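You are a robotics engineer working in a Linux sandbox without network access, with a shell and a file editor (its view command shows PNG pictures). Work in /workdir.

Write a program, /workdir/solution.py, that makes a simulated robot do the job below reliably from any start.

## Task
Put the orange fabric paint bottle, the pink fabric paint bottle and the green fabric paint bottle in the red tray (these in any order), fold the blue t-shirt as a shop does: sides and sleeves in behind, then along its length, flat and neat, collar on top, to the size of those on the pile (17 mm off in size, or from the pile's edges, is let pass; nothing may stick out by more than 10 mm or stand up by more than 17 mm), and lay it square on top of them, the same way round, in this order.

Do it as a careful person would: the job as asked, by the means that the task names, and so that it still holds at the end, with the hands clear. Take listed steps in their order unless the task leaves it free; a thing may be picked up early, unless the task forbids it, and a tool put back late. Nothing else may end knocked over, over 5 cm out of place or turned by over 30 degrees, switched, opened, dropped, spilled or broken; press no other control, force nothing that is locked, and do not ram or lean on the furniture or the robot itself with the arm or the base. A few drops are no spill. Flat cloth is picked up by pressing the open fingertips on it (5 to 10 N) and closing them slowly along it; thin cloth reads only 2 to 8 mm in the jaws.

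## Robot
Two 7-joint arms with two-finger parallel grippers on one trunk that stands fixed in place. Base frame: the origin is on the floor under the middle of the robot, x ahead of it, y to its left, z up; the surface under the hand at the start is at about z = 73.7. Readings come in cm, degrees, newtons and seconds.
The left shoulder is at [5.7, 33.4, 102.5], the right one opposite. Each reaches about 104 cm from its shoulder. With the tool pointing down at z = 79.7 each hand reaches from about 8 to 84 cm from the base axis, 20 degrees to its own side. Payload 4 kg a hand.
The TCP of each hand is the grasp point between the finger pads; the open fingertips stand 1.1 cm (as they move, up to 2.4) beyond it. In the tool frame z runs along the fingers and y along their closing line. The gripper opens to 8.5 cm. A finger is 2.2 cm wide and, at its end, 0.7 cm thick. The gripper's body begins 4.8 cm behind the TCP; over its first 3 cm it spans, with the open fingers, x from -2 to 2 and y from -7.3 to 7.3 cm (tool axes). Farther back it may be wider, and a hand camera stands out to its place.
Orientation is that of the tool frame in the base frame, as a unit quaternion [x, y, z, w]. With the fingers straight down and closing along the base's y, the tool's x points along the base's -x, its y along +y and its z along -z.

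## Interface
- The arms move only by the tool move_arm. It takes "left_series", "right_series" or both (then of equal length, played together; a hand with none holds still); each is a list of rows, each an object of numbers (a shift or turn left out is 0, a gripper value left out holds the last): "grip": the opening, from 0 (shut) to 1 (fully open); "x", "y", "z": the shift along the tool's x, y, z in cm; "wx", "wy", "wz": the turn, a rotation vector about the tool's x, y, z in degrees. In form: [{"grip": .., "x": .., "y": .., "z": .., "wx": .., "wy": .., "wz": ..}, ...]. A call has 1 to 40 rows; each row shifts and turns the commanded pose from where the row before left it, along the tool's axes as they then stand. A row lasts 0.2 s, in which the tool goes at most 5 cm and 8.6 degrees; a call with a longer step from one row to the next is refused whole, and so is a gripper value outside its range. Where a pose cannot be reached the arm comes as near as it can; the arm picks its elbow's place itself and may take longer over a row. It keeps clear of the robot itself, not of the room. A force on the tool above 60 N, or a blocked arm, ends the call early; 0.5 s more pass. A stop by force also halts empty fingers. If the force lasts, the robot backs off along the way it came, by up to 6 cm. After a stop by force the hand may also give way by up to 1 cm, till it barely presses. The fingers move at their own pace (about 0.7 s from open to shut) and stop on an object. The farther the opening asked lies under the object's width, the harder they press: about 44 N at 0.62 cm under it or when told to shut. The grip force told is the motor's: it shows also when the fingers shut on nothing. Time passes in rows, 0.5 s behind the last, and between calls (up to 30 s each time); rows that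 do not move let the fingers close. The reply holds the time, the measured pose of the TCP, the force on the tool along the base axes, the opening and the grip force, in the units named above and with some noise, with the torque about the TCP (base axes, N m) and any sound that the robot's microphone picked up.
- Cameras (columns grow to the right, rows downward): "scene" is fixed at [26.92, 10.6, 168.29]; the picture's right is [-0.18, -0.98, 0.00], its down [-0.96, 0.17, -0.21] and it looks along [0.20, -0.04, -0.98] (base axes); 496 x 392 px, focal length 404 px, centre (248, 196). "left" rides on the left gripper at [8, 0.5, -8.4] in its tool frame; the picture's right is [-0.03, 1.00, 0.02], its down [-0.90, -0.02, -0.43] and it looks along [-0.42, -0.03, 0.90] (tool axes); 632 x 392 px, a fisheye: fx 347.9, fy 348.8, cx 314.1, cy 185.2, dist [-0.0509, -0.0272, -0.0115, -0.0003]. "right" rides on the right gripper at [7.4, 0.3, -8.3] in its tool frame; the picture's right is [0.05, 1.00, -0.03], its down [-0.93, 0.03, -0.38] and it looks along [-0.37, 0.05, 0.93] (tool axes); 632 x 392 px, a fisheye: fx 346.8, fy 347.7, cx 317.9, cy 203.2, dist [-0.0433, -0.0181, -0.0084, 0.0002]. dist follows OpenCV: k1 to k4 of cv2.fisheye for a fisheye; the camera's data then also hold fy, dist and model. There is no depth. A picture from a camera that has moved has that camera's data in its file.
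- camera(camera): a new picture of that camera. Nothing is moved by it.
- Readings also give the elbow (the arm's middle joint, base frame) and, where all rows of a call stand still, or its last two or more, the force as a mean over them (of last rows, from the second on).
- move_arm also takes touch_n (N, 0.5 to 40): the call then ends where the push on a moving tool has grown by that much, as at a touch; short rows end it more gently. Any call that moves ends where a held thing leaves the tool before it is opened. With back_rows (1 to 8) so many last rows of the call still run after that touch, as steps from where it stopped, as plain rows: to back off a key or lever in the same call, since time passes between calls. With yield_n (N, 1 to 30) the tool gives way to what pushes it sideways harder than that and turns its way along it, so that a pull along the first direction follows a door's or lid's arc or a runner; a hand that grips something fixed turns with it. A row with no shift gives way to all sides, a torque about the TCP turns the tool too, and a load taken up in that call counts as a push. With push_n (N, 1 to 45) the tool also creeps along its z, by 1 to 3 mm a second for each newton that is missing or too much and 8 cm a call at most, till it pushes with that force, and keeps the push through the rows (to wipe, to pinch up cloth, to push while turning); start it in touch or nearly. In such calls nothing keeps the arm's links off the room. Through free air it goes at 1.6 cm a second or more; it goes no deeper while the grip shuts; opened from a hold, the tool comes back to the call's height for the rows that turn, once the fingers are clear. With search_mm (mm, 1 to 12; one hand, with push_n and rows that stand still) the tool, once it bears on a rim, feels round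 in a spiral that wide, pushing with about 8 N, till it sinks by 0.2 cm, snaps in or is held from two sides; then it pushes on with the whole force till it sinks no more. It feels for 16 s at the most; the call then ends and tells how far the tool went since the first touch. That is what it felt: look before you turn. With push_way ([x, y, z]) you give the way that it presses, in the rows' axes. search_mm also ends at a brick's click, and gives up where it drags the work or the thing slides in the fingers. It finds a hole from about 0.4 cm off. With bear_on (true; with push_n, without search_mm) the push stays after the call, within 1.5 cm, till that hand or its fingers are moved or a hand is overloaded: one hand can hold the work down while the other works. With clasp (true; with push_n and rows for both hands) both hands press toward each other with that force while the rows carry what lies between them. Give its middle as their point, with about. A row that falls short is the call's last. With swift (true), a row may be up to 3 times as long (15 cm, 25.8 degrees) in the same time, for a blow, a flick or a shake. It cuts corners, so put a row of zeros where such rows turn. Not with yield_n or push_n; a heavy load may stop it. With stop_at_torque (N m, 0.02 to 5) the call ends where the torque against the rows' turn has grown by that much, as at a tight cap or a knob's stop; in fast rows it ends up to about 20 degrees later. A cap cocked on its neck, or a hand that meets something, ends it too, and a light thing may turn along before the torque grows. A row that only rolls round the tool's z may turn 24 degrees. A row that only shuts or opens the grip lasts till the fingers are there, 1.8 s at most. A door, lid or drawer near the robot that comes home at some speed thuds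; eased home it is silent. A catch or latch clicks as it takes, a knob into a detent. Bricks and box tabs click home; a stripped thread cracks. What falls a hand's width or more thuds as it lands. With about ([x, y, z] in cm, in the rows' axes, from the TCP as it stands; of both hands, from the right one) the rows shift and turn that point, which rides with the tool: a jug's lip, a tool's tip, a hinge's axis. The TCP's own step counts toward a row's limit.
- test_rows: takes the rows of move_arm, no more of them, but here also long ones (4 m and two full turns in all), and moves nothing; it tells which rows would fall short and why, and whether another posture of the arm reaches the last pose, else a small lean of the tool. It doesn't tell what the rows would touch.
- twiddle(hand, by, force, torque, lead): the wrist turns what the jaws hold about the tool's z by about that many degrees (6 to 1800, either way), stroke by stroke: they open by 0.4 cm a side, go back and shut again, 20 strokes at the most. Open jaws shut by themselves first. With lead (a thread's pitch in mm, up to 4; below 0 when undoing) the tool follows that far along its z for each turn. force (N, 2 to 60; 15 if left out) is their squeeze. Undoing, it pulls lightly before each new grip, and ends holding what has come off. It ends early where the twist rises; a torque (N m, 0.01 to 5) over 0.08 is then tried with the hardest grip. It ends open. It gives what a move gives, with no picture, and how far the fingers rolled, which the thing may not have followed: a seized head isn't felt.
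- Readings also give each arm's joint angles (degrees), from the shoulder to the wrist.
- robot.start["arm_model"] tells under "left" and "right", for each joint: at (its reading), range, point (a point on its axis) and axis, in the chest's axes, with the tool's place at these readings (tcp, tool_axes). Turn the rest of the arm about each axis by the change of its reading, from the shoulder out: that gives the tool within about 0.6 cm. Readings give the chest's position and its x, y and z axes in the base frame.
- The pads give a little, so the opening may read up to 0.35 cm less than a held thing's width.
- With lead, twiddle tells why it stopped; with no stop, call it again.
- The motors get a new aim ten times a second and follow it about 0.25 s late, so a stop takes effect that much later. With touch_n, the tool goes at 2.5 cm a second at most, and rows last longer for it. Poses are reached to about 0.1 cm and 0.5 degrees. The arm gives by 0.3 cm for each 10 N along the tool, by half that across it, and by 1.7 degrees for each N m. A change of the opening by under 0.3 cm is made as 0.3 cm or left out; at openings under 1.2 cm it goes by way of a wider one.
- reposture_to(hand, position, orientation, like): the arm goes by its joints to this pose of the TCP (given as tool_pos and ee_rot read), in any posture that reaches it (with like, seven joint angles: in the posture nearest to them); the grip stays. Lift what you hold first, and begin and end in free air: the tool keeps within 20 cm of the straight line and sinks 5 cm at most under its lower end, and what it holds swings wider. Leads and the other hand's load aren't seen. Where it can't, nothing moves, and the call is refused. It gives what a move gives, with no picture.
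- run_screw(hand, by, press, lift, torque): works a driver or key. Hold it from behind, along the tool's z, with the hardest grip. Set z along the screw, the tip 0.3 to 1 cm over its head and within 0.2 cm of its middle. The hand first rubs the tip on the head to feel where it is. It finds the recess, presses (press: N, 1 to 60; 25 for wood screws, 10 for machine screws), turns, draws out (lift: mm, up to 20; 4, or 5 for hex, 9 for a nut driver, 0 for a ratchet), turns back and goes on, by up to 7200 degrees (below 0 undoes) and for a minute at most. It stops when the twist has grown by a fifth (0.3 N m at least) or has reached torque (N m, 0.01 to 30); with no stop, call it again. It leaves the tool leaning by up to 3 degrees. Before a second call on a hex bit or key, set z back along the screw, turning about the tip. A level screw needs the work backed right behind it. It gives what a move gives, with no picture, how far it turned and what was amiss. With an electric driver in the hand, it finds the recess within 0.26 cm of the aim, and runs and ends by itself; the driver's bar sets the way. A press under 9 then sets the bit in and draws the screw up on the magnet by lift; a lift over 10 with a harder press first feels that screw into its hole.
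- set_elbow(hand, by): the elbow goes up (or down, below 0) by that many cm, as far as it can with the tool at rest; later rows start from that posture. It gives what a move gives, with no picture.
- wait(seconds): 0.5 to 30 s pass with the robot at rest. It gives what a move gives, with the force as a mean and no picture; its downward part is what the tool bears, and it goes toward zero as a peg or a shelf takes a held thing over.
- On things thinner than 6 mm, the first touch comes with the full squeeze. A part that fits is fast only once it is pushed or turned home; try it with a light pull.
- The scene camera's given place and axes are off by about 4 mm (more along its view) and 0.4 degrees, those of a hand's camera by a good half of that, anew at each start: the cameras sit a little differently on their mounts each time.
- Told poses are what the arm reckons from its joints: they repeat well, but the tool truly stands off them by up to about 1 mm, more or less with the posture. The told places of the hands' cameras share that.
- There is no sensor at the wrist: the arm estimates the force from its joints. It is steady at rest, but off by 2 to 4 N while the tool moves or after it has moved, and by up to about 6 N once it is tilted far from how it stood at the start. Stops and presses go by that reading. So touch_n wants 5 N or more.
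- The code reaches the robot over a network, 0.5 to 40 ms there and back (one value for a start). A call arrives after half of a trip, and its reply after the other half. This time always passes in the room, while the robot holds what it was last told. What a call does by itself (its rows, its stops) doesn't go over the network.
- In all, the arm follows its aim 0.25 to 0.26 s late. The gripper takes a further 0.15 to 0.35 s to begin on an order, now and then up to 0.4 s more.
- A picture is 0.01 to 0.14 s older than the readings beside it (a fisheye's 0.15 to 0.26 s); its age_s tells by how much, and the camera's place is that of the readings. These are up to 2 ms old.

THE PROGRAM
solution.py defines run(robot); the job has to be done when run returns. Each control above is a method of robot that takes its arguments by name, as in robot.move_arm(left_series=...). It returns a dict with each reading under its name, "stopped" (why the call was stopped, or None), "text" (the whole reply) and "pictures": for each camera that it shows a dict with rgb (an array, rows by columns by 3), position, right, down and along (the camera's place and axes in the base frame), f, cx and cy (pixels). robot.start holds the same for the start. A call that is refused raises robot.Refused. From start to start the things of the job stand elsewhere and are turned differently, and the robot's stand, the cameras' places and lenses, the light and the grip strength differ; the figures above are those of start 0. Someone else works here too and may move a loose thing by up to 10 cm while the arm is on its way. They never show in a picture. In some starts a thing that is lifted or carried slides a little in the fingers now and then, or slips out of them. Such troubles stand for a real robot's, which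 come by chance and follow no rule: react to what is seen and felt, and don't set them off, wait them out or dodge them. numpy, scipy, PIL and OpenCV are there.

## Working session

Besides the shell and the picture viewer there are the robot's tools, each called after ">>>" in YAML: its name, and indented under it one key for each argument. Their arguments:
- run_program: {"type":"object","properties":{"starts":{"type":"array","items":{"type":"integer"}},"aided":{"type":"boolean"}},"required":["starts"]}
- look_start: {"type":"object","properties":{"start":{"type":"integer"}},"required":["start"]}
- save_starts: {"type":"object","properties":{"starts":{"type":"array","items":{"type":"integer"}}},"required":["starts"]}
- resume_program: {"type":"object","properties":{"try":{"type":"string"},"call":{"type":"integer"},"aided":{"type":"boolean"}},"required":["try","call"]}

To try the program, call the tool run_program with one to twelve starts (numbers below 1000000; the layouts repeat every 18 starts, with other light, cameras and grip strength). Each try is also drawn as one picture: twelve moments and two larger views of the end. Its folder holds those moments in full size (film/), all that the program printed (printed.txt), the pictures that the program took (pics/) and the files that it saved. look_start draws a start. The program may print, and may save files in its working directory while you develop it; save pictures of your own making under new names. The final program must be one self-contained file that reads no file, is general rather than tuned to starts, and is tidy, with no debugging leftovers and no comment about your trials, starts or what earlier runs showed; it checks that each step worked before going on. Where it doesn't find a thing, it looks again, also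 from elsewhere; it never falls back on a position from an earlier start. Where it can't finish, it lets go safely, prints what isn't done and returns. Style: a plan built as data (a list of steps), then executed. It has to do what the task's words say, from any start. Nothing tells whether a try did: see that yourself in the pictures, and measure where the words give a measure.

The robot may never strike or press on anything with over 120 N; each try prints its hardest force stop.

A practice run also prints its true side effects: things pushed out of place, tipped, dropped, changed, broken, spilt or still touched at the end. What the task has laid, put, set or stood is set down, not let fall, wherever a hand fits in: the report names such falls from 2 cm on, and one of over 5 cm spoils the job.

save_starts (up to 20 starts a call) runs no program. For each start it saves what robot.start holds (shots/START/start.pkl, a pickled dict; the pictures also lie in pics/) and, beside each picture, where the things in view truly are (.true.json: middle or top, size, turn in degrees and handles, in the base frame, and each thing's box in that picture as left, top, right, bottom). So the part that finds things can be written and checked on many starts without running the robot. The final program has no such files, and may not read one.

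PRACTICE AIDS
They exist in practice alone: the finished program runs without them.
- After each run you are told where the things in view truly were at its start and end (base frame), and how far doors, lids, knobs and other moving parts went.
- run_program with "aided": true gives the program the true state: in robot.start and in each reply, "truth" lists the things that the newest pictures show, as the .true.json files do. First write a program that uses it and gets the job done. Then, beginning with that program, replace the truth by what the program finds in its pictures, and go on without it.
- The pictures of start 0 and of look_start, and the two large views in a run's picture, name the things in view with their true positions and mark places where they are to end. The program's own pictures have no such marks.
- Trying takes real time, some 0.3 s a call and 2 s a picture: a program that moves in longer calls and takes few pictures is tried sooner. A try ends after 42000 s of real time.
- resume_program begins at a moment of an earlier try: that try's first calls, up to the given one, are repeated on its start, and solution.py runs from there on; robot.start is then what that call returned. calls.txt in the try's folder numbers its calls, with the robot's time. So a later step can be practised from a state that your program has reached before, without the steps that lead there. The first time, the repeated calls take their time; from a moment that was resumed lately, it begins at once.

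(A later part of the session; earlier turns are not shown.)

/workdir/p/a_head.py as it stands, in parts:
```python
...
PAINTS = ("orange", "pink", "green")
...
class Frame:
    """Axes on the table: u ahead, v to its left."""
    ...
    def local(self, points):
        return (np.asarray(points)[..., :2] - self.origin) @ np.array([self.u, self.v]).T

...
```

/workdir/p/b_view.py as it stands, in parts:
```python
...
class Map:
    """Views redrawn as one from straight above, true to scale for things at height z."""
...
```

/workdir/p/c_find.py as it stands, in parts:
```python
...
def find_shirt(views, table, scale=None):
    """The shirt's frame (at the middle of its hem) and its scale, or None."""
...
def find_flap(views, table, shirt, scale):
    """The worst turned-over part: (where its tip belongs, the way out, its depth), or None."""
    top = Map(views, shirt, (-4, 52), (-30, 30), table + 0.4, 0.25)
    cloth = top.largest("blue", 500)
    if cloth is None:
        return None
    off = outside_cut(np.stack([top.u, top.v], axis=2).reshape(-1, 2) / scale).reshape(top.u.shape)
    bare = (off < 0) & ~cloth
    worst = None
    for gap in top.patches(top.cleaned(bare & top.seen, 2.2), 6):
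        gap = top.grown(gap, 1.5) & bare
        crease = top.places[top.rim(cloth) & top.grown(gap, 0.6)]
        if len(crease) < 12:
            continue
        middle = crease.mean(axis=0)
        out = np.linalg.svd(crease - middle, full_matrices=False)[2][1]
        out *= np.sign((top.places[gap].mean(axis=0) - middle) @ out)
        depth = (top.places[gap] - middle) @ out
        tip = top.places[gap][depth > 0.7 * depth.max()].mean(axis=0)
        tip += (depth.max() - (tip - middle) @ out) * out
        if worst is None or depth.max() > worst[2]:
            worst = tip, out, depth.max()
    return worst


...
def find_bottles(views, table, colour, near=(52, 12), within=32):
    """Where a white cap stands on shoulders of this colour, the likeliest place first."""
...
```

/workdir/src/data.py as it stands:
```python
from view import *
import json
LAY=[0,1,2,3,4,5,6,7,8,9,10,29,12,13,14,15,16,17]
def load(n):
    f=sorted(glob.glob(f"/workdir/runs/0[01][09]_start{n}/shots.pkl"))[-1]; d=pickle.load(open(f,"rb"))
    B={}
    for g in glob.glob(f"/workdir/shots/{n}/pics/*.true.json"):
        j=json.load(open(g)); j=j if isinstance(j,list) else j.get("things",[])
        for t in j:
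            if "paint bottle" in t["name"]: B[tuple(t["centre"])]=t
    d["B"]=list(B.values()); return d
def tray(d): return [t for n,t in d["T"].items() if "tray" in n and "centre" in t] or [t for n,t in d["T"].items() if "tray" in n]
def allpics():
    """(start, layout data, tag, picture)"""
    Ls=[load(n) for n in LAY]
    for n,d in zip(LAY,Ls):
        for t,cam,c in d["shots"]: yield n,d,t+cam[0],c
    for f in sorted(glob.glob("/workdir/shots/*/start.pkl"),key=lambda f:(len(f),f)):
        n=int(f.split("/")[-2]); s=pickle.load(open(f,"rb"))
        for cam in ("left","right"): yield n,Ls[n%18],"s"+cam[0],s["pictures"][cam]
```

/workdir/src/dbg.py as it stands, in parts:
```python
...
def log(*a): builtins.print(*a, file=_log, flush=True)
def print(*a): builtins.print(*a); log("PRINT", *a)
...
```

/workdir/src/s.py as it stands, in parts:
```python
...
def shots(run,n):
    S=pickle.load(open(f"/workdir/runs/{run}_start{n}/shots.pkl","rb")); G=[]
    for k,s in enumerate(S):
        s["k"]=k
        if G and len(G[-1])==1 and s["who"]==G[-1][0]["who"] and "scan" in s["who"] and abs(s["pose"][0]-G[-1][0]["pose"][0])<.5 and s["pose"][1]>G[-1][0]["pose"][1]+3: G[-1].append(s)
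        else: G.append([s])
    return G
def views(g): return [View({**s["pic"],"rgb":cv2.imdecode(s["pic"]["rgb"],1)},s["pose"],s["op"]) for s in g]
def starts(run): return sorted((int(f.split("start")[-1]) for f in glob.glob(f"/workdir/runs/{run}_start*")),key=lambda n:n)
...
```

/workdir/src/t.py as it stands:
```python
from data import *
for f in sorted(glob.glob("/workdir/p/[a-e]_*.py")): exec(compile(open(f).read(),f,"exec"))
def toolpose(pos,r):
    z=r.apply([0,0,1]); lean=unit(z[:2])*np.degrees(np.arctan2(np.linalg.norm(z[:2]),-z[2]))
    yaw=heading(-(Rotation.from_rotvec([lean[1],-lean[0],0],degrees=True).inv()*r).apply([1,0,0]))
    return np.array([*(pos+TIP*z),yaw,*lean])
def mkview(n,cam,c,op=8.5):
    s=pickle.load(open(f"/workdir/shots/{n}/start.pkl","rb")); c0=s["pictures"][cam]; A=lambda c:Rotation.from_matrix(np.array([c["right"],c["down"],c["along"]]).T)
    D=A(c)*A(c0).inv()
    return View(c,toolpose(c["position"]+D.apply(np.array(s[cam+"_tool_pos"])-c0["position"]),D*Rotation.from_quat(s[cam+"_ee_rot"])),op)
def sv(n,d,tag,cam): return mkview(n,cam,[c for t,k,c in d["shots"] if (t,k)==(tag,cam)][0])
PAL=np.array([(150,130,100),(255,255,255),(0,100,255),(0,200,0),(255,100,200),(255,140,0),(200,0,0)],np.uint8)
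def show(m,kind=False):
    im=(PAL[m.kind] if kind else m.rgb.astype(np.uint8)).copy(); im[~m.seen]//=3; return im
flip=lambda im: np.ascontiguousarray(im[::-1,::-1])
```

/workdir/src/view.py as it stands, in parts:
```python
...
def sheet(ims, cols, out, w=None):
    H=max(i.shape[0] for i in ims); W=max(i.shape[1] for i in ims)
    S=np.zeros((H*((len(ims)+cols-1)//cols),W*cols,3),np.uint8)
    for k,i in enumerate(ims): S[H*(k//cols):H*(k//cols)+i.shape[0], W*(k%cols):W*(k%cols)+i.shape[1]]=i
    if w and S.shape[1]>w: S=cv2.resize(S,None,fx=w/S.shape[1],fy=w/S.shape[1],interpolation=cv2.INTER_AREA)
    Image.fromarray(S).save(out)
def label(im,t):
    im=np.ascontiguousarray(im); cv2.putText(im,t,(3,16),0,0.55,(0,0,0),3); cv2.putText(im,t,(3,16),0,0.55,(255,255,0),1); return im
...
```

```bash
cd /workdir/src; python3 r.py 019; grep -v "as was asked" ../runs/019_start1009/log.txt | grep -A20 -m1 "find_tray" | cut -c1-250; grep -v "as was asked" ../runs/019_start1008/log.txt | grep -A5 -m1 "take_packet r.*push" | cut -c1-450; python3 s.py 019 1010,1012,1013,1015,1017,1018,1021,1023,1024,1025 6 fold_length@0:t fold_length@-1:k pat@-1:p
```

```text
1008 L0  z73.74 hov3 br2 pin2/2/1 pk1 !6 | hem -0.7,0.9 top 3.6 Stopped: the arm cannot reach far enough. Not done: lay the shir
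1009 L1  z73.38 hov5 br0 pin0/0/0 pk0 !1 Stopped: the orange bottle is not in the tray. Not done: put the
1010 L2  z75.01 hov3 br0 pin2/2/1 pk1 !0 | hem -0.5,0.4 top 3.3 | neck 21.6,0.9 hem 19.5,1.2 mid 9.9,0.5 wh 11.3,-0.2 top 3.4 laid [-0.5  0. ] 2 21.8 18.6
1012 L4  z73.13 hov3 br0 pin2/2/1 pk1 !0 | hem 0.8,0.8 top 3.7 | neck 21.0,0.3 hem 19.6,-0.3 mid 9.4,0.6 wh 10.5,-0.6 top 3.5 laid [-0.1  1. ] -1 22.0 17.2
1013 L5  z74.04 hov3 br1 pin2/2/1 pk1 !0 | hem 0.3,0.2 top 4.3 | neck 21.9,0.7 hem 20.5,0.1 mid 10.1,0.3 wh 11.0,-0.1 top 3.1 laid [-0.2  0.3] 0 21.8 18.0
1015 L7  z74.91 hov3 br0 pin2/2/1 pk1 !0 | hem 0.6,-0.1 top 3.3 | neck 20.0,-0.3 hem 19.6,0.5 mid 8.7,0.1 wh 11.1,-0.0 top 3.3 laid [-1.4 -0.1] 0 21.8 17.9
1017 L9  z74.67 hov3 br1 pin2/2/1 pk1 !0 | hem 0.8,0.2 top 4.2 | neck 19.9,0.3 hem 19.6,0.9 mid 8.7,-0.1 wh 10.8,-0.0 top 3.1 laid [-1.3 -0.2] 0 21.4 18.1
1018 L10 z73.35 hov3 br0 pin2/2/1 pk1 !0 | hem 2.2,-0.4 top 3.8 | neck 18.9,0.9 hem 19.8,0.9 mid 8.3,0.5 wh 10.9,-0.0 top 2.7 laid [-1.5  0.5] 0 20.8 17.6
1021 L13 z73.82 hov5 br1 pin2/2/1 pk1 !2 | hem 1.5,1.0 top 3.7 | neck 19.4,0.6 hem 19.5,-0.9 mid 8.3,0.3 wh 10.9,-0.3 top 3.0 laid [-1.4  0.7] -1 21.0 18.0
1023 L15 z74.70 hov3 br1 pin2/2/1 pk1 !0 | hem -1.2,0.5 top 4.2 | neck 21.3,-0.9 hem 19.3,-0.5 mid 9.8,0.1 wh 10.9,-0.3 top 3.2 laid [0.  0.8] -2 21.5 15.9
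1024 L16 z73.38 hov3 br1 pin2/2/1 pk1 !0 | hem 0.6,1.0 top 3.3 | neck 20.4,-0.3 hem 19.7,-1.1 mid 9.2,0.1 wh 10.8,-0.4 top 2.9 laid [-0.4  0.6] -2 20.8 17.8
1025 L17 z73.18 hov3 br1 pin2/2/1 pk1 !0 | hem 1.3,0.8 top 3.5 | neck 20.2,-0.0 hem 19.7,-0.4 mid 8.8,0.2 wh 10.9,-0.5 top 3.2 laid [-0.8  0.5] -1 20.8 17.5
  FOUND find_tray (F(46.1 12.3 -3.7) [14.77 12.04])
  FOUND find_bottles orange ([27.34 15.69]) 0.24
  FOUND find_bottles pink ([33.73 14.71]) 0.24
  FOUND find_bottles green ([33.81  3.56]) 0.24
 t 41.5 stow/hover l 11 [  27.4   15.8   86.4 -170.     0.2    0. ] F [-0.1, 1.5, 1.0] open 8.53 0.2 [ 52  10  15 131  -4  40 -44]
SHOT 5 stow/hover left 
  FOUND find_bottles orange ([27.86 16.27]) 0.3
 t 42.5 stow/take_bottle l 2 [  27.9   16.3   84.5 -169.9    0.1    0.1] F [0.2, 0.7, 0.9] open 5.83 0.1 [ 50  13  14 132  -5  36 -41]
 t 46.0 stow/take_bottle l 2 [  27.9   16.3   77.1 -169.9    0.1    0.1] F [0.3, 1.8, 2.0] open 5.83 0.1 [ 44  26   9 137 -12  18 -35] touch_n
 t 47.1 stow/take_bottle l 1 [  27.9   16.3   77.1 -169.9    0.1    0.1] F [0.1, 1.7, 1.9] open 4.32 0.5 [ 44  26   9 137 -12  18 -35]
 t 48.3 stow/take_bottle l 1 [  27.9   16.3   77.1 -169.9    0.1    0.1] F [0.0, 1.7, 1.8] open 4.03 0.0 [ 44  26   9 137 -12  18 -35]
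 t 49.5 stow/take_bottle l 1 [  27.9   16.3   77.1 -169.9    0.1    0.1] F [0.0, 1.6, 1.8] open 3.65 0.2 [ 44  26   9 137 -12  18 -35]
 t 50.8 stow/take_bottle l 1 [  27.9   16.3   77.1 -169.9    0.1    0.1] F [-0.1, 1.6, 1.9] open 3.45 2.1 [ 44  26   9 137 -12  18 -35]
 t 51.9 stow/take_bottle l 1 [  27.9   16.3   77.1 -169.9    0.1    0.1] F [-0.1, 1.7, 2.0] open 3.39 8.6 [ 44  26   9 137 -12  18 -35]
 t 53.3 stow/take_bottle l 1 [  27.9   16.3   77.1 -169.9    0.1    0.1] F [-0.1, 1.8, 2.0] open 3.39 14.1 [ 44  26   9 137 -12  18 -35]
 t 55.1 stow/carry_bottle l 15 [  29.6   20.    81.  -172.2    0.1   -0.4] F [0.4, 1.0, 1.2] open 2.49 0.0 [ 38  18  11 136  -8  26 -27]
   !! stow/carry_bottle stopped in row 5 (left hand): the held thing left the tool; the commanded pose is now the measured one ['stopped in row 5 (left hand): the held thing left the tool; the commanded pose is now the measured one']
 t 56.0 stow/leave_bottle l 1 [  29.6   20.    80.8 -172.2    0.1   -0.4] F [0.6, 0.5, 1.7] open 5.25 0.0 [ 38  18  11 136  -9  26 -27]
 t 57.1 stow/leave_bottle l 3 [  29.6   20.    88.3 -172.2    0.3   -0.4] F [0.1, 0.9, -1.1] open 5.25 0.2 [ 41   6  14 130  -2  44 -33]
SHOT 6 stow/see_bottles left 
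 t 62.6 stow/see_bottles/search/scan l 0 [ 41.1   2.4 107.3 -90.3  -0.1  15.1] F [2.3, 0.6, 0.2] open 5.25 0.1 [  60   31   25   59   -1  102 -128]
 t 358.4 lay_on_pile/take_packet r 18 [  70.2   -7.2   74.5 -267.7    7.3    0.5] F [-2.8, -0.1, 7.5] open 0.99 19.6 [ 38  66  41  56 -40  62 -91] push_n
 t 365.5 lay_on_pile r 32 [  85.9  -49.4   98.2 -443.3   26.    -5.4] F [0.7, 0.9, -2.8] open 0.83 15.3 [ -9  57  14  29 -13  69 112]
 t 369.5 lay_on_pile r 40 [  85.7  -49.3   96.8 -361.4   25.    -4.6] F [-0.2, -0.1, -1.4] open 0.8 14.9 [-23  67 -72  27  69  78 175]
   !! lay_on_pile None ['right hand out of reach, approached as far as the arm can: row 11 (row 11: joint 7 at its end (1 is at the shoulder); short by 0.1 cm and 6.0 degrees)']
 t 370.6 lay_on_pile r 40 [  85.7  -49.3   96.8 -360.1   25.1   -4.9] F [-1.0, 0.8, -1.4] open 0.8 14.8 [-23  70 -88  27  86  82 175]
   !! lay_on_pile None ['right hand out of reach, approached as far as the arm can: row 1 (row 1: joint 7 at its end (1 is at the shoulder); short by 0.1 cm and 6.0 degrees)']
```

View /workdir/v/a.png

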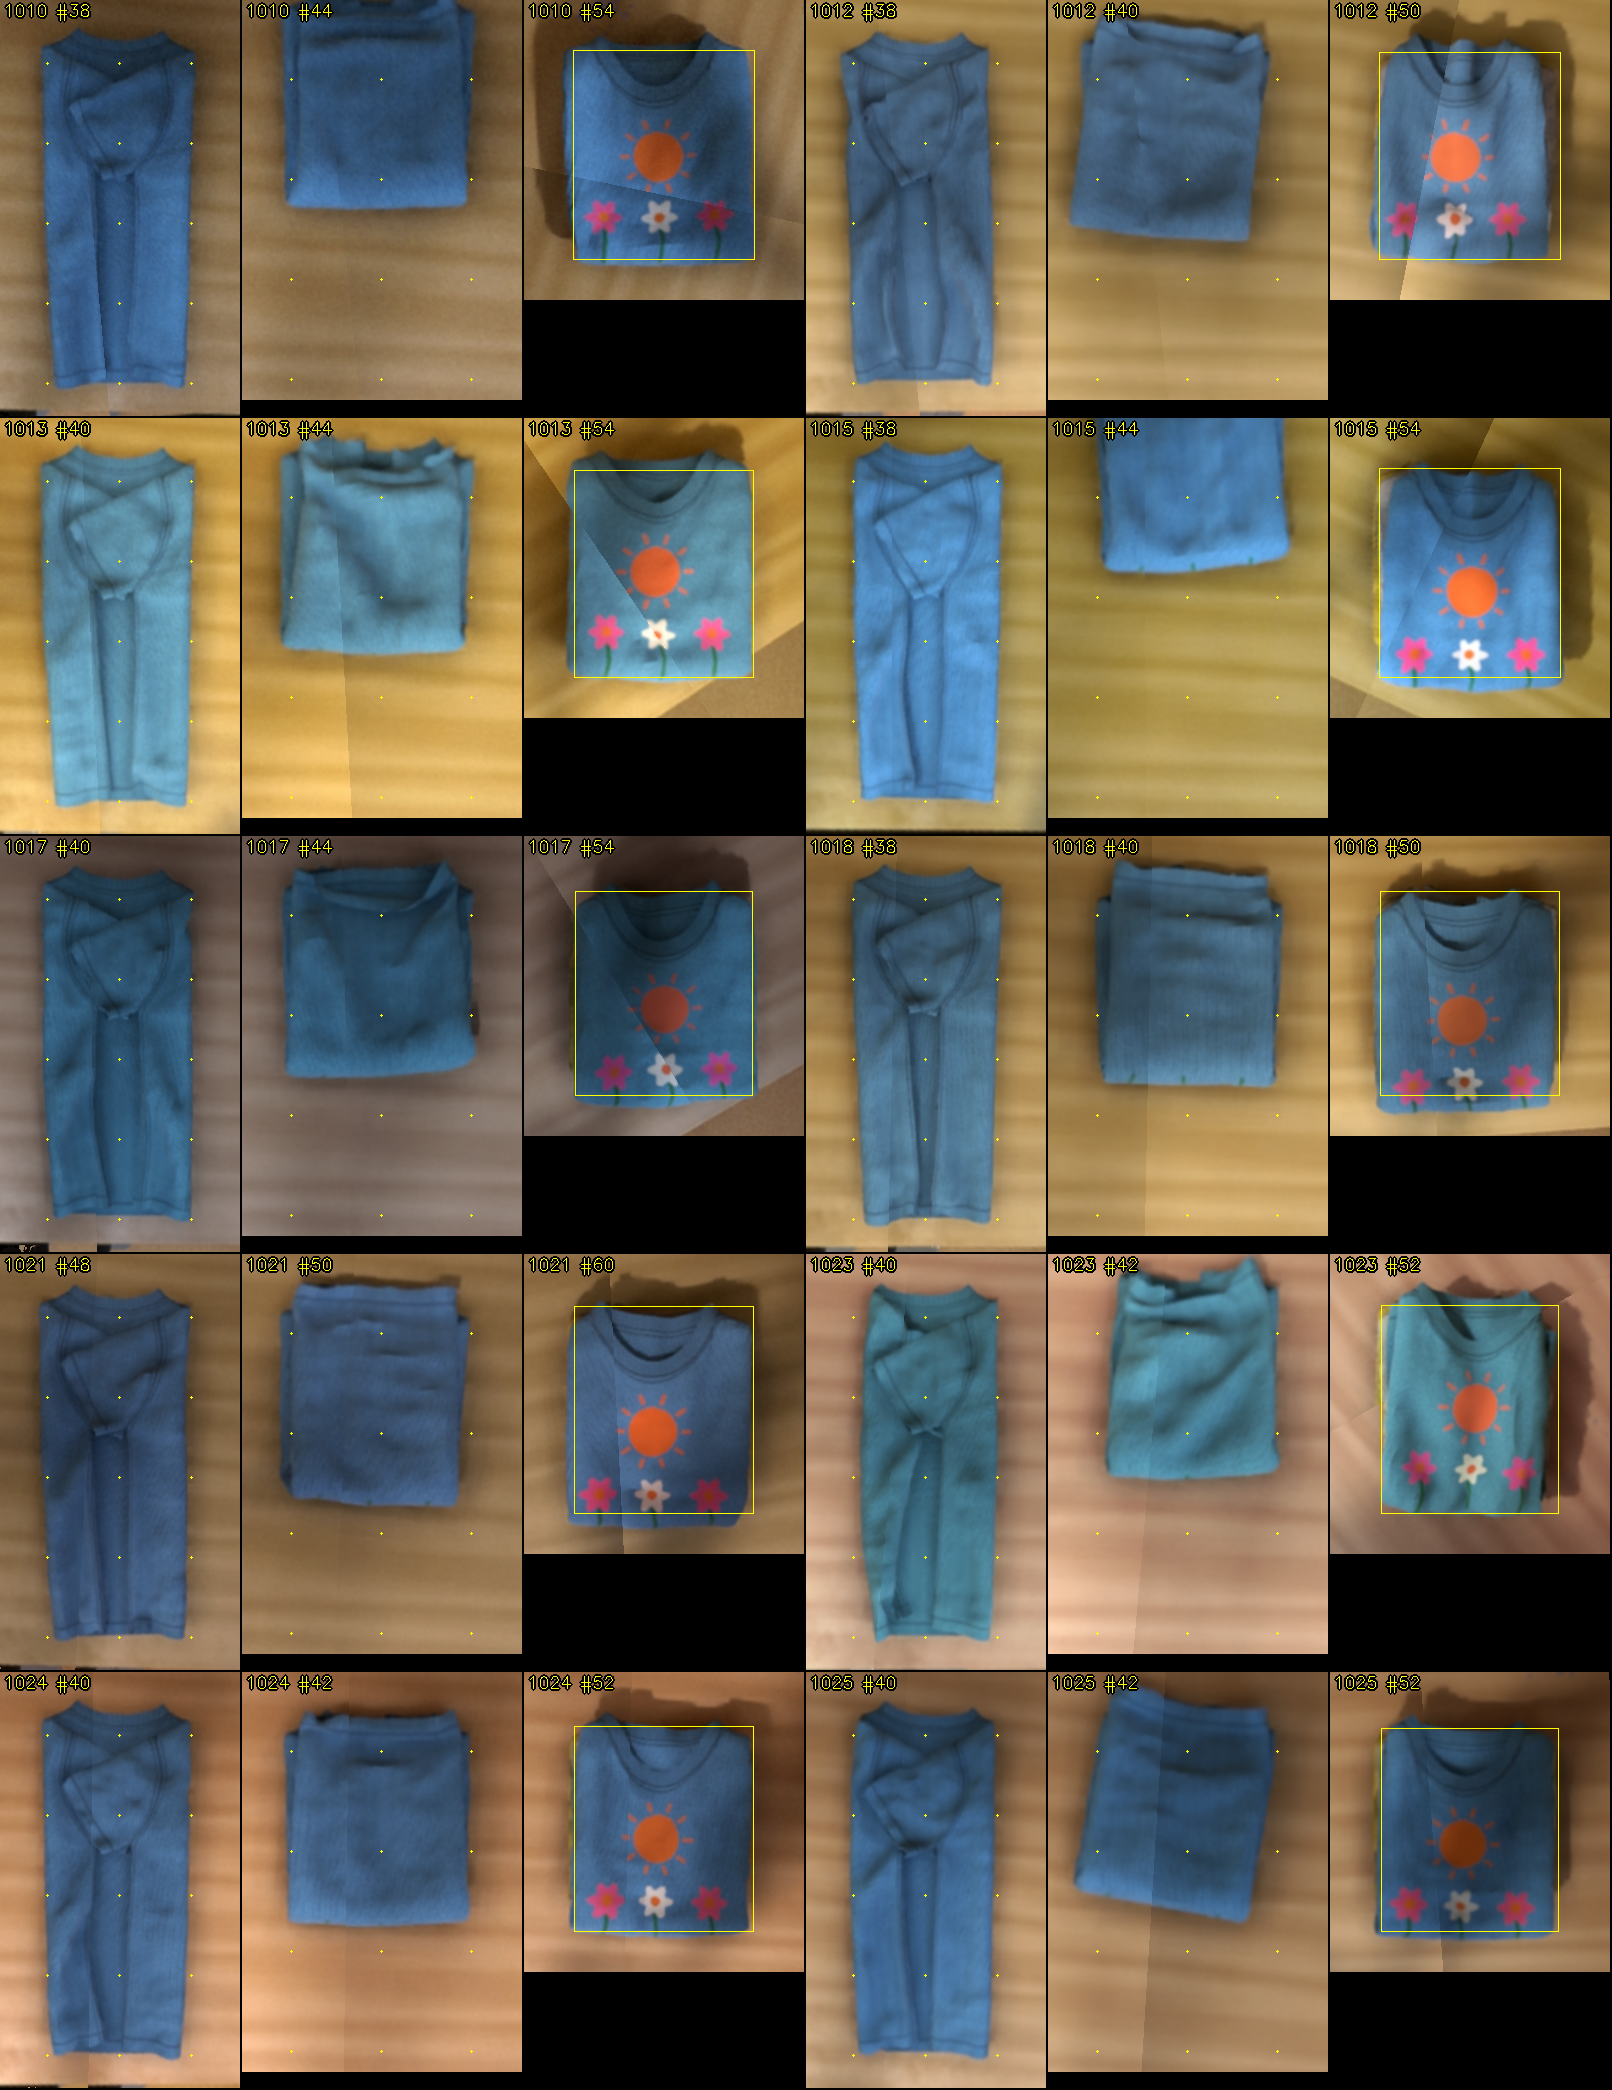

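```bash
cd /workdir/src; grep -v "as was asked" ../runs/019_start1021/log.txt | grep -B3 '!!' | cut -c1-150; cat > hv.py <<'E'
from s import *
import t as TT
D=[]
for run in ("017","018","019"):
  for n in starts(run):
    for g in shots(run,n):
        s=g[0]
        if "hover" in s["who"] and s["truth"]:
            b=min((t for t in s["truth"] if "paint" in t["name"]),key=lambda t:np.linalg.norm(s["pose"][:2]-t["centre"][:2]))
            if b["tilt"]<5: D.append((n,s,views(g),b))
G=find_bottles.__globals__
for sh,cap in ((5.3,7.3),(6,7.3),(6,8),(6.5,8),(6.5,7.5),(7,8.5)):
    G["BOTTLE_SHOULDER"],G["BOTTLE_CAP"]=sh,cap; E=[]
    for n,s,V,b in D:
        P=[p for c in PAINTS for p in find_bottles(V,s["z"],c,s["pose"][:2],6)[:1]]
        if not P: print("none",n); continue
        p=min(P,key=lambda p:np.linalg.norm(p-b["centre"][:2]))
        E.append([*Frame(b["centre"][:2],s["pose"][3]).local(p),b["size"][2],*Frame(b["centre"][:2],0).local(s["pose"])])
    E=np.array(E); print(sh,cap,len(E),E.mean(0).round(2),E.std(0).round(2),np.abs(E[:,:2]).max(0).round(2),np.polyfit(E[:,2],E[:,0],1).round(2))
E
python3 hv.py; python3 s.py 019 1009 3 see_bottles/search@1:raw0 see_bottles/search@1:raw hover@0 hover@1 hover@2
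```

```text
 t 48.9 stow/take_bottle l 1 [  51.4   24.9   77.5 -116.4   -0.1   -0.1] F [0.9, -1.5, 0.0] open 3.32 0.2 [ 16  39   9 102  -9  40 -66]
 t 50.1 stow/take_bottle l 1 [  51.4   24.9   77.5 -116.4   -0.1   -0.1] F [1.0, -1.6, 0.3] open 3.04 27.8 [ 16  39   9 102  -9  40 -66]
 t 50.9 stow/carry_bottle l 10 [  51.6   24.8   81.1 -117.1    0.2   -0.1] F [0.5, -1.7, -0.4] open 3.96 0.0 [ 16  35  10 101  -8  44 -66]
   !! stow/carry_bottle stopped in row 3 (left hand): the held thing left the tool; the commanded pose is now the measured one ['stopped in row 3 (lef
--
 t 71.7 stow/take_bottle l 1 [  51.3   24.9   77.5 -116.     0.1   -0.1] F [-0.2, -1.2, 0.9] open 3.32 0.1 [ 17  39  11 103 -11  39 -64]
 t 72.9 stow/take_bottle l 1 [  51.3   24.9   77.5 -116.     0.1   -0.1] F [-0.5, -1.3, 0.9] open 3.04 27.7 [ 17  39  11 103 -11  39 -64]
 t 73.8 stow/carry_bottle l 10 [  51.2   24.9   80.2 -116.    -0.1   -0.1] F [0.4, 0.0, -0.6] open 3.04 0.1 [ 18  36  12 102 -10  44 -64]
   !! stow/carry_bottle stopped in row 2 (left hand): the held thing left the tool; the commanded pose is now the measured one ['stopped in row 2 (lef
5.3 7.3 54 [-0.54 -0.2   9.68  0.05  0.37] [0.21 0.2  0.59 0.3  0.31] [0.91 0.87] [ 0.18 -2.29]
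6 7.3 54 [-0.73 -0.21  9.68  0.05  0.37] [0.23 0.19 0.59 0.3  0.31] [1.22 0.75] [ 0.19 -2.54]
6 8 54 [-0.83 -0.21  9.68  0.05  0.37] [0.21 0.19 0.59 0.3  0.31] [1.24 0.78] [ 0.18 -2.55]
6.5 8 54 [-0.97 -0.22  9.68  0.05  0.37] [0.23 0.19 0.59 0.3  0.31] [1.38 0.75] [ 0.19 -2.77]
6.5 7.5 54 [-0.89 -0.22  9.68  0.05  0.37] [0.24 0.19 0.59 0.3  0.31] [1.3  0.79] [ 0.18 -2.66]
7 8.5 54 [-1.17 -0.23  9.68  0.05  0.37] [0.22 0.19 0.59 0.3  0.31] [1.62 0.86] [ 0.18 -2.94]
```

View /workdir/v/a.png

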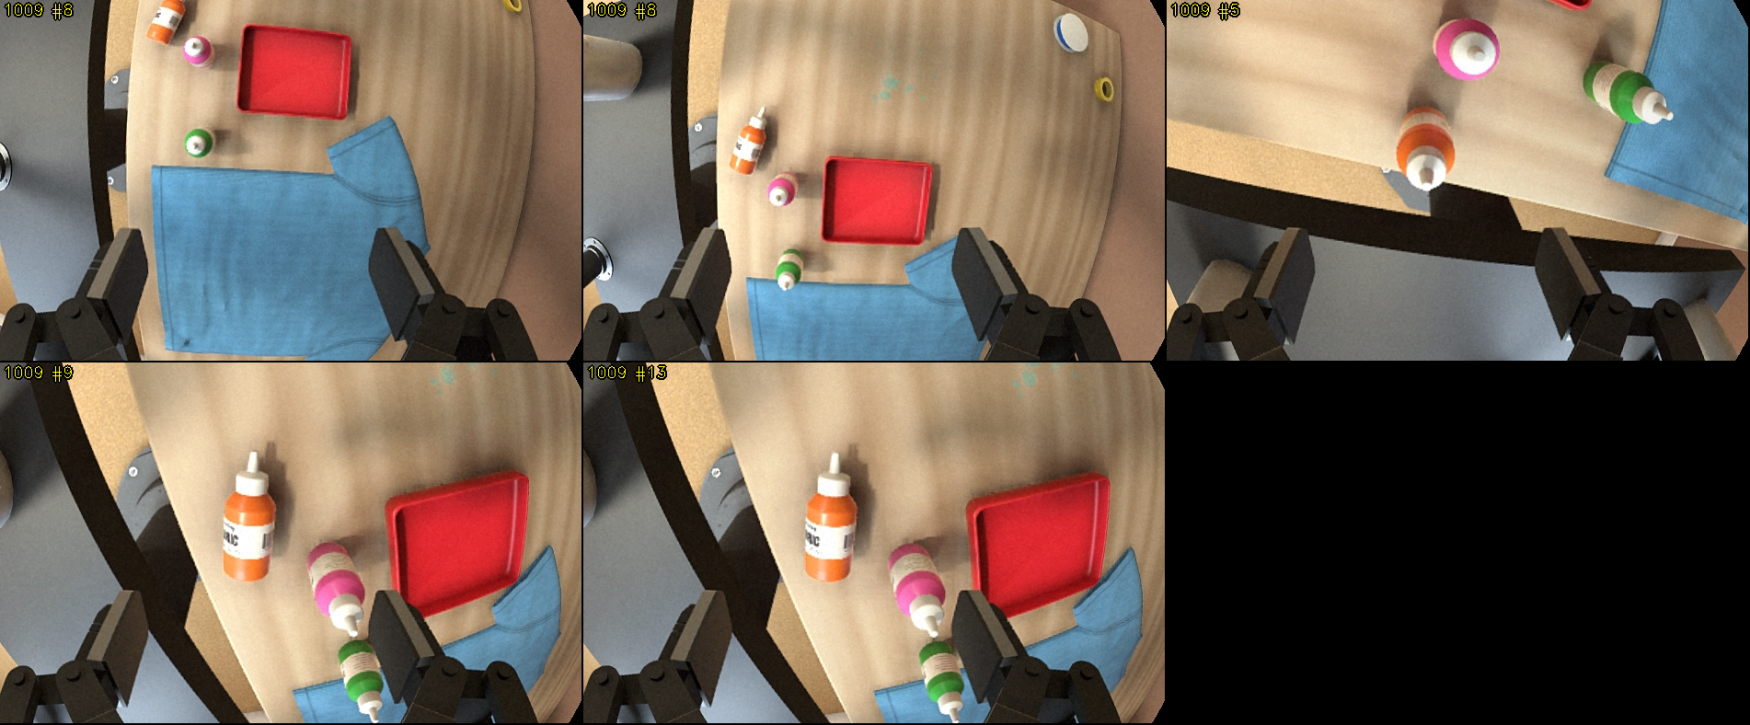

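```bash
cd /workdir/src; cat > hm.py <<'E'
from s import *
def heights(V,F,us,vs,z0,hs,c=.125):
    C=[]
    for h in hs:
        M=[Map([v],F,us,vs,z0+h,c) for v in V]; g=[np.log(m.rgb.sum(2)+20) for m in M]
        g=[x-cv2.GaussianBlur(x,(0,0),5) for x in g]; B=lambda x:cv2.GaussianBlur(x,(0,0),6)
        g=[x/np.sqrt(cv2.GaussianBlur(x*x,(0,0),3)+2e-5) for x in g]
        C.append(B(g[0]*g[1])/np.sqrt(B(g[0]**2)*B(g[1]**2)+1e-9))
    C=np.array(C); return hs[C.argmax(0)],C.max(0)
if __name__=="__main__":
    ims=[]
    for n in sys.argv[2].split(","):
        g=[g for g in shots(sys.argv[1],n) if "pat" in g[0]["who"]][int(sys.argv[3])]; s=g[-1]; V=views(g)
        H,c=heights(V,Frame(*s["pile"]),(-4,26),(-13,13),s["z"]+4,np.arange(-4.2,4.5,.2))
        im=cv2.applyColorMap(np.uint8(np.clip(H/4,0,1)*255),cv2.COLORMAP_JET)[...,::-1].copy(); im[c<.35]=0
        ims.append(label(flip(im),"%s med %.1f"%(n,np.median(H[50:180,50:160]))))
    sheet(ims,6,"/workdir/v/b.png",1300)
E
python3 hm.py 019 1010,1012,1013,1015,1018,1024 -1; python3 s.py 019 1023,1008 5 smooth:s fold_side@1:s fold_sleeve@0:s; python3 - <<'E'
from s import *
a=cv2.imread("/workdir/v/a.png"); b=cv2.imread("/workdir/v/b.png"); W=max(a.shape[1],b.shape[1]); p=lambda x:np.pad(x,((0,0),(0,W-x.shape[1]),(0,0)))
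cv2.imwrite("/workdir/v/a.png",np.vstack([p(a),p(b)]))
E
grep "FOUND find_\(shirt\|flap\|cuff\)" ../runs/019_start1023/log.txt; sed -i 's/for sh,cap in .*/for sh,cap in ((4.3,6.3),(3.8,6.3),(4.3,7),(4,5.8)):/' hv.py; python3 hv.py
```

```text
  FOUND find_shirt (F(40.3 -12.3 6.0) 1.01)
  FOUND find_shirt (F(40.3 -12.3 5.9) 1.0)
  FOUND find_flap ([71.65 16.96] [0.23 0.97] 7.77)
  FOUND find_shirt (F(40.9 -11.0 5.8) 0.99)
  FOUND find_flap None
  FOUND find_shirt (F(40.9 -11.0 5.8) 0.99)
  FOUND find_cuff ([69.27 13.62] [-0.84  0.54])
  FOUND find_cuff ([75.18  0.02] [-0.38  0.92])
  FOUND find_shirt (F(40.5 -10.4 5.1) 0.99)
  FOUND find_cuff ([ 72.24 -31.24] [-0.63 -0.77])
  FOUND find_cuff ([ 83.12 -15.34] [-0.2  -0.98])
4.3 6.3 54 [-0.14 -0.19  9.68  0.05  0.37] [0.22 0.21 0.59 0.3  0.31] [0.51 0.96] [ 0.17 -1.82]
3.8 6.3 54 [-0.   -0.18  9.68  0.05  0.37] [0.22 0.22 0.59 0.3  0.31] [0.54 0.97] [ 0.17 -1.66]
4.3 7 54 [-0.22 -0.19  9.68  0.05  0.37] [0.21 0.21 0.59 0.3  0.31] [0.56 0.99] [ 0.17 -1.82]
4 5.8 54 [ 0.01 -0.19  9.68  0.05  0.37] [0.23 0.21 0.59 0.3  0.31] [0.53 0.94] [ 0.18 -1.7 ]
```

View /workdir/v/a.png

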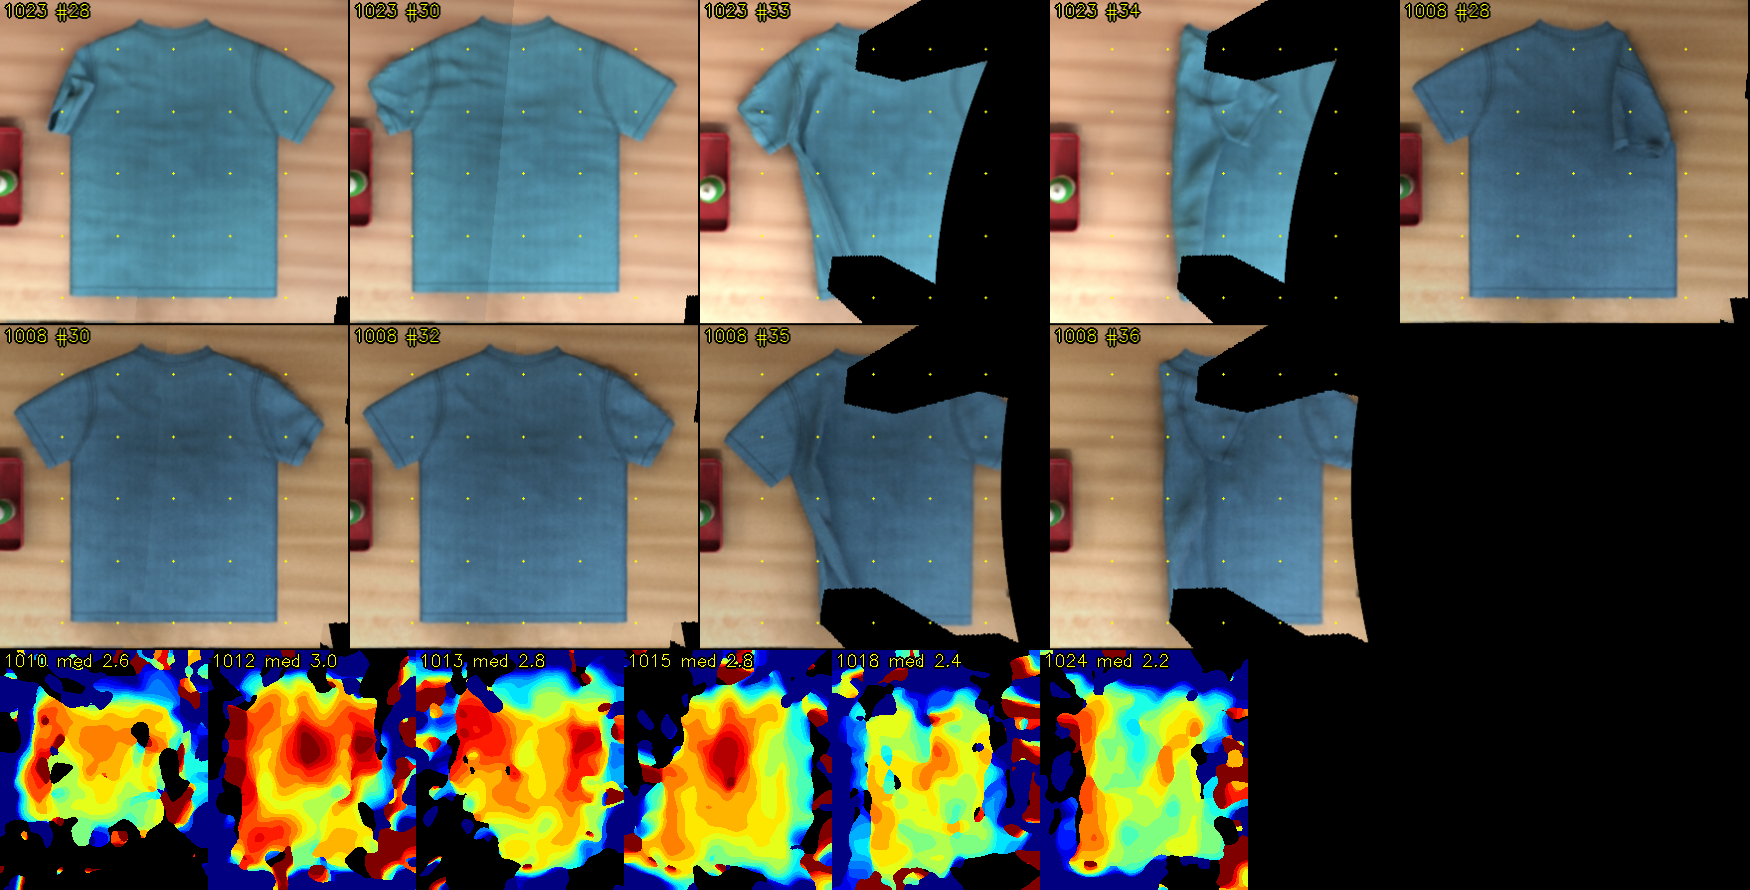

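```bash
cd /workdir/src
sed -i 's/top.cleaned(bare & top.seen, 2.2), 6)/top.cleaned(bare \& top.seen, 1.2), 3)/' ../p/c_find.py; python3 - <<'E'
from s import *
for run in ("018","019"):
  for n in starts(run):
    G=shots(run,n); g=[g for g in G if "smooth" in g[0]["who"]]
    if not g: continue
    o=str(n)
    for x in g:
        V=views(x); z=x[0]["z"]; F,sc=find_shirt(V,z); f=find_flap(V,z,F,sc)
        o+=" | %.3f"%sc+("" if f is None else " %s %s %.1f"%(F.local(f[0]).round(),f[1].round(1),f[2]))
    k=[x[0] for x in G if x[0]["who"]=="lay_on_pile"]
    if k:
        s=k[0]; P=Frame(*s["pile"]); L=open(f"/workdir/runs/{run}_start{n}/log.txt").read(); ln=float(re.findall(r"find_strip \(F\(.*\) (\S+) \S+\)\n.*take_packet",L)[0])
        B=lambda s:[t for t in s["truth"] if "blue" in t["name"]][0]
        e=B(G[-1][-1]); b=B([x for x in G if "pat" in x[0]["who"]][0][0])
        o+="  len %.1f hand %.1f neck held %s rel %s end %s cor %s"%(ln,P.local(s["pose"])[0],P.local(B(s)["neck"]).round(1),P.local(b["neck"]).round(1),P.local(e["neck"]).round(1),np.sort(P.local(e["corners"])[:,0])[:2].round(1))
    print(o)
E
python3 s.py 019 1010,1018,1012 3 'lay_on_pile$:raw'
```

```text
1009 | 1.004
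1014 | 1.008 [  0. -17.] [-0.6 -0.8] 11.0 | 1.005  len 20.6 hand 5.4 neck held [20.9  1.5] rel [21.1  1.7] end [20.5  1.3] cor [-1.1 -0.2]
1016 | 1.003  len 20.9 hand 5.1 neck held [19.9 -0.8] rel [20.1 -0.9] end [19.6 -1.1] cor [-1.6 -1.1]
1018 | 0.987
1008 | 1.000 [ 35. -26.] [ 0.5 -0.9] 12.4 | 0.997 [ 35. -25.] [ 0.8 -0.6] 3.1 | 0.998 [ 35. -25.] [ 0.8 -0.6] 3.0
1010 | 1.004  len 20.9 hand 6.2 neck held [21.5  1.4] rel [22.1  1.4] end [21.6  0.9] cor [0.2 0.5]
1012 | 1.002  len 21.0 hand 5.8 neck held [20.6 -0.1] rel [21.2  0.1] end [21.   0.3] cor [0.1 0.7]
1013 | 1.003 [  0. -16.] [-0.8 -0.6] 7.1 | 1.003  len 20.4 hand 6.5 neck held [22.1  0.9] rel [22.3  0.9] end [21.9  0.7] cor [0.4 0.9]
1015 | 1.013  len 21.8 hand 5.3 neck held [19.7 -0.5] rel [20.2 -0.2] end [20.  -0.3] cor [-0.7  0.1]
1017 | 0.997 [35. 26.] [0.4 0.9] 9.8 | 0.996  len 21.0 hand 5.6 neck held [19.9  0.3] rel [20.5  0.3] end [19.9  0.3] cor [-0.2  0.1]
1018 | 1.002  len 21.6 hand 5.0 neck held [19.6  0.9] rel [19.9  1. ] end [18.9  0.9] cor [-1.3 -1.1]
1021 | 1.000 [ -0. -16.] [-0.8 -0.6] 12.7 | 1.004  len 21.8 hand 5.2 neck held [20.   0.3] rel [20.3  0.5] end [19.4  0.6] cor [-1.4 -1.1]
1023 | 0.999 [34. 26.] [0.2 1. ] 8.3 | 0.994 [33. 26.] [-0.2  1. ] 3.3  len 20.9 hand 6.2 neck held [21.5 -0.6] rel [21.9 -0.6] end [21.3 -0.9] cor [0.3 1.6]
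1024 | 1.002 [ 1. 17.] [-0.5  0.9] 8.7 | 0.997  len 20.8 hand 5.9 neck held [20.5 -0.3] rel [20.9 -0.1] end [20.4 -0.3] cor [-0.  0.]
1025 | 0.999 [44. -7.] [ 1.  -0.2] 6.1 | 0.988 [ 31. -25.] [-0.4 -0.9] 2.1  len 20.5 hand 5.9 neck held [20.7  0.6] rel [21.   0.6] end [20.2 -0. ] cor [-0.2 -0. ]
```

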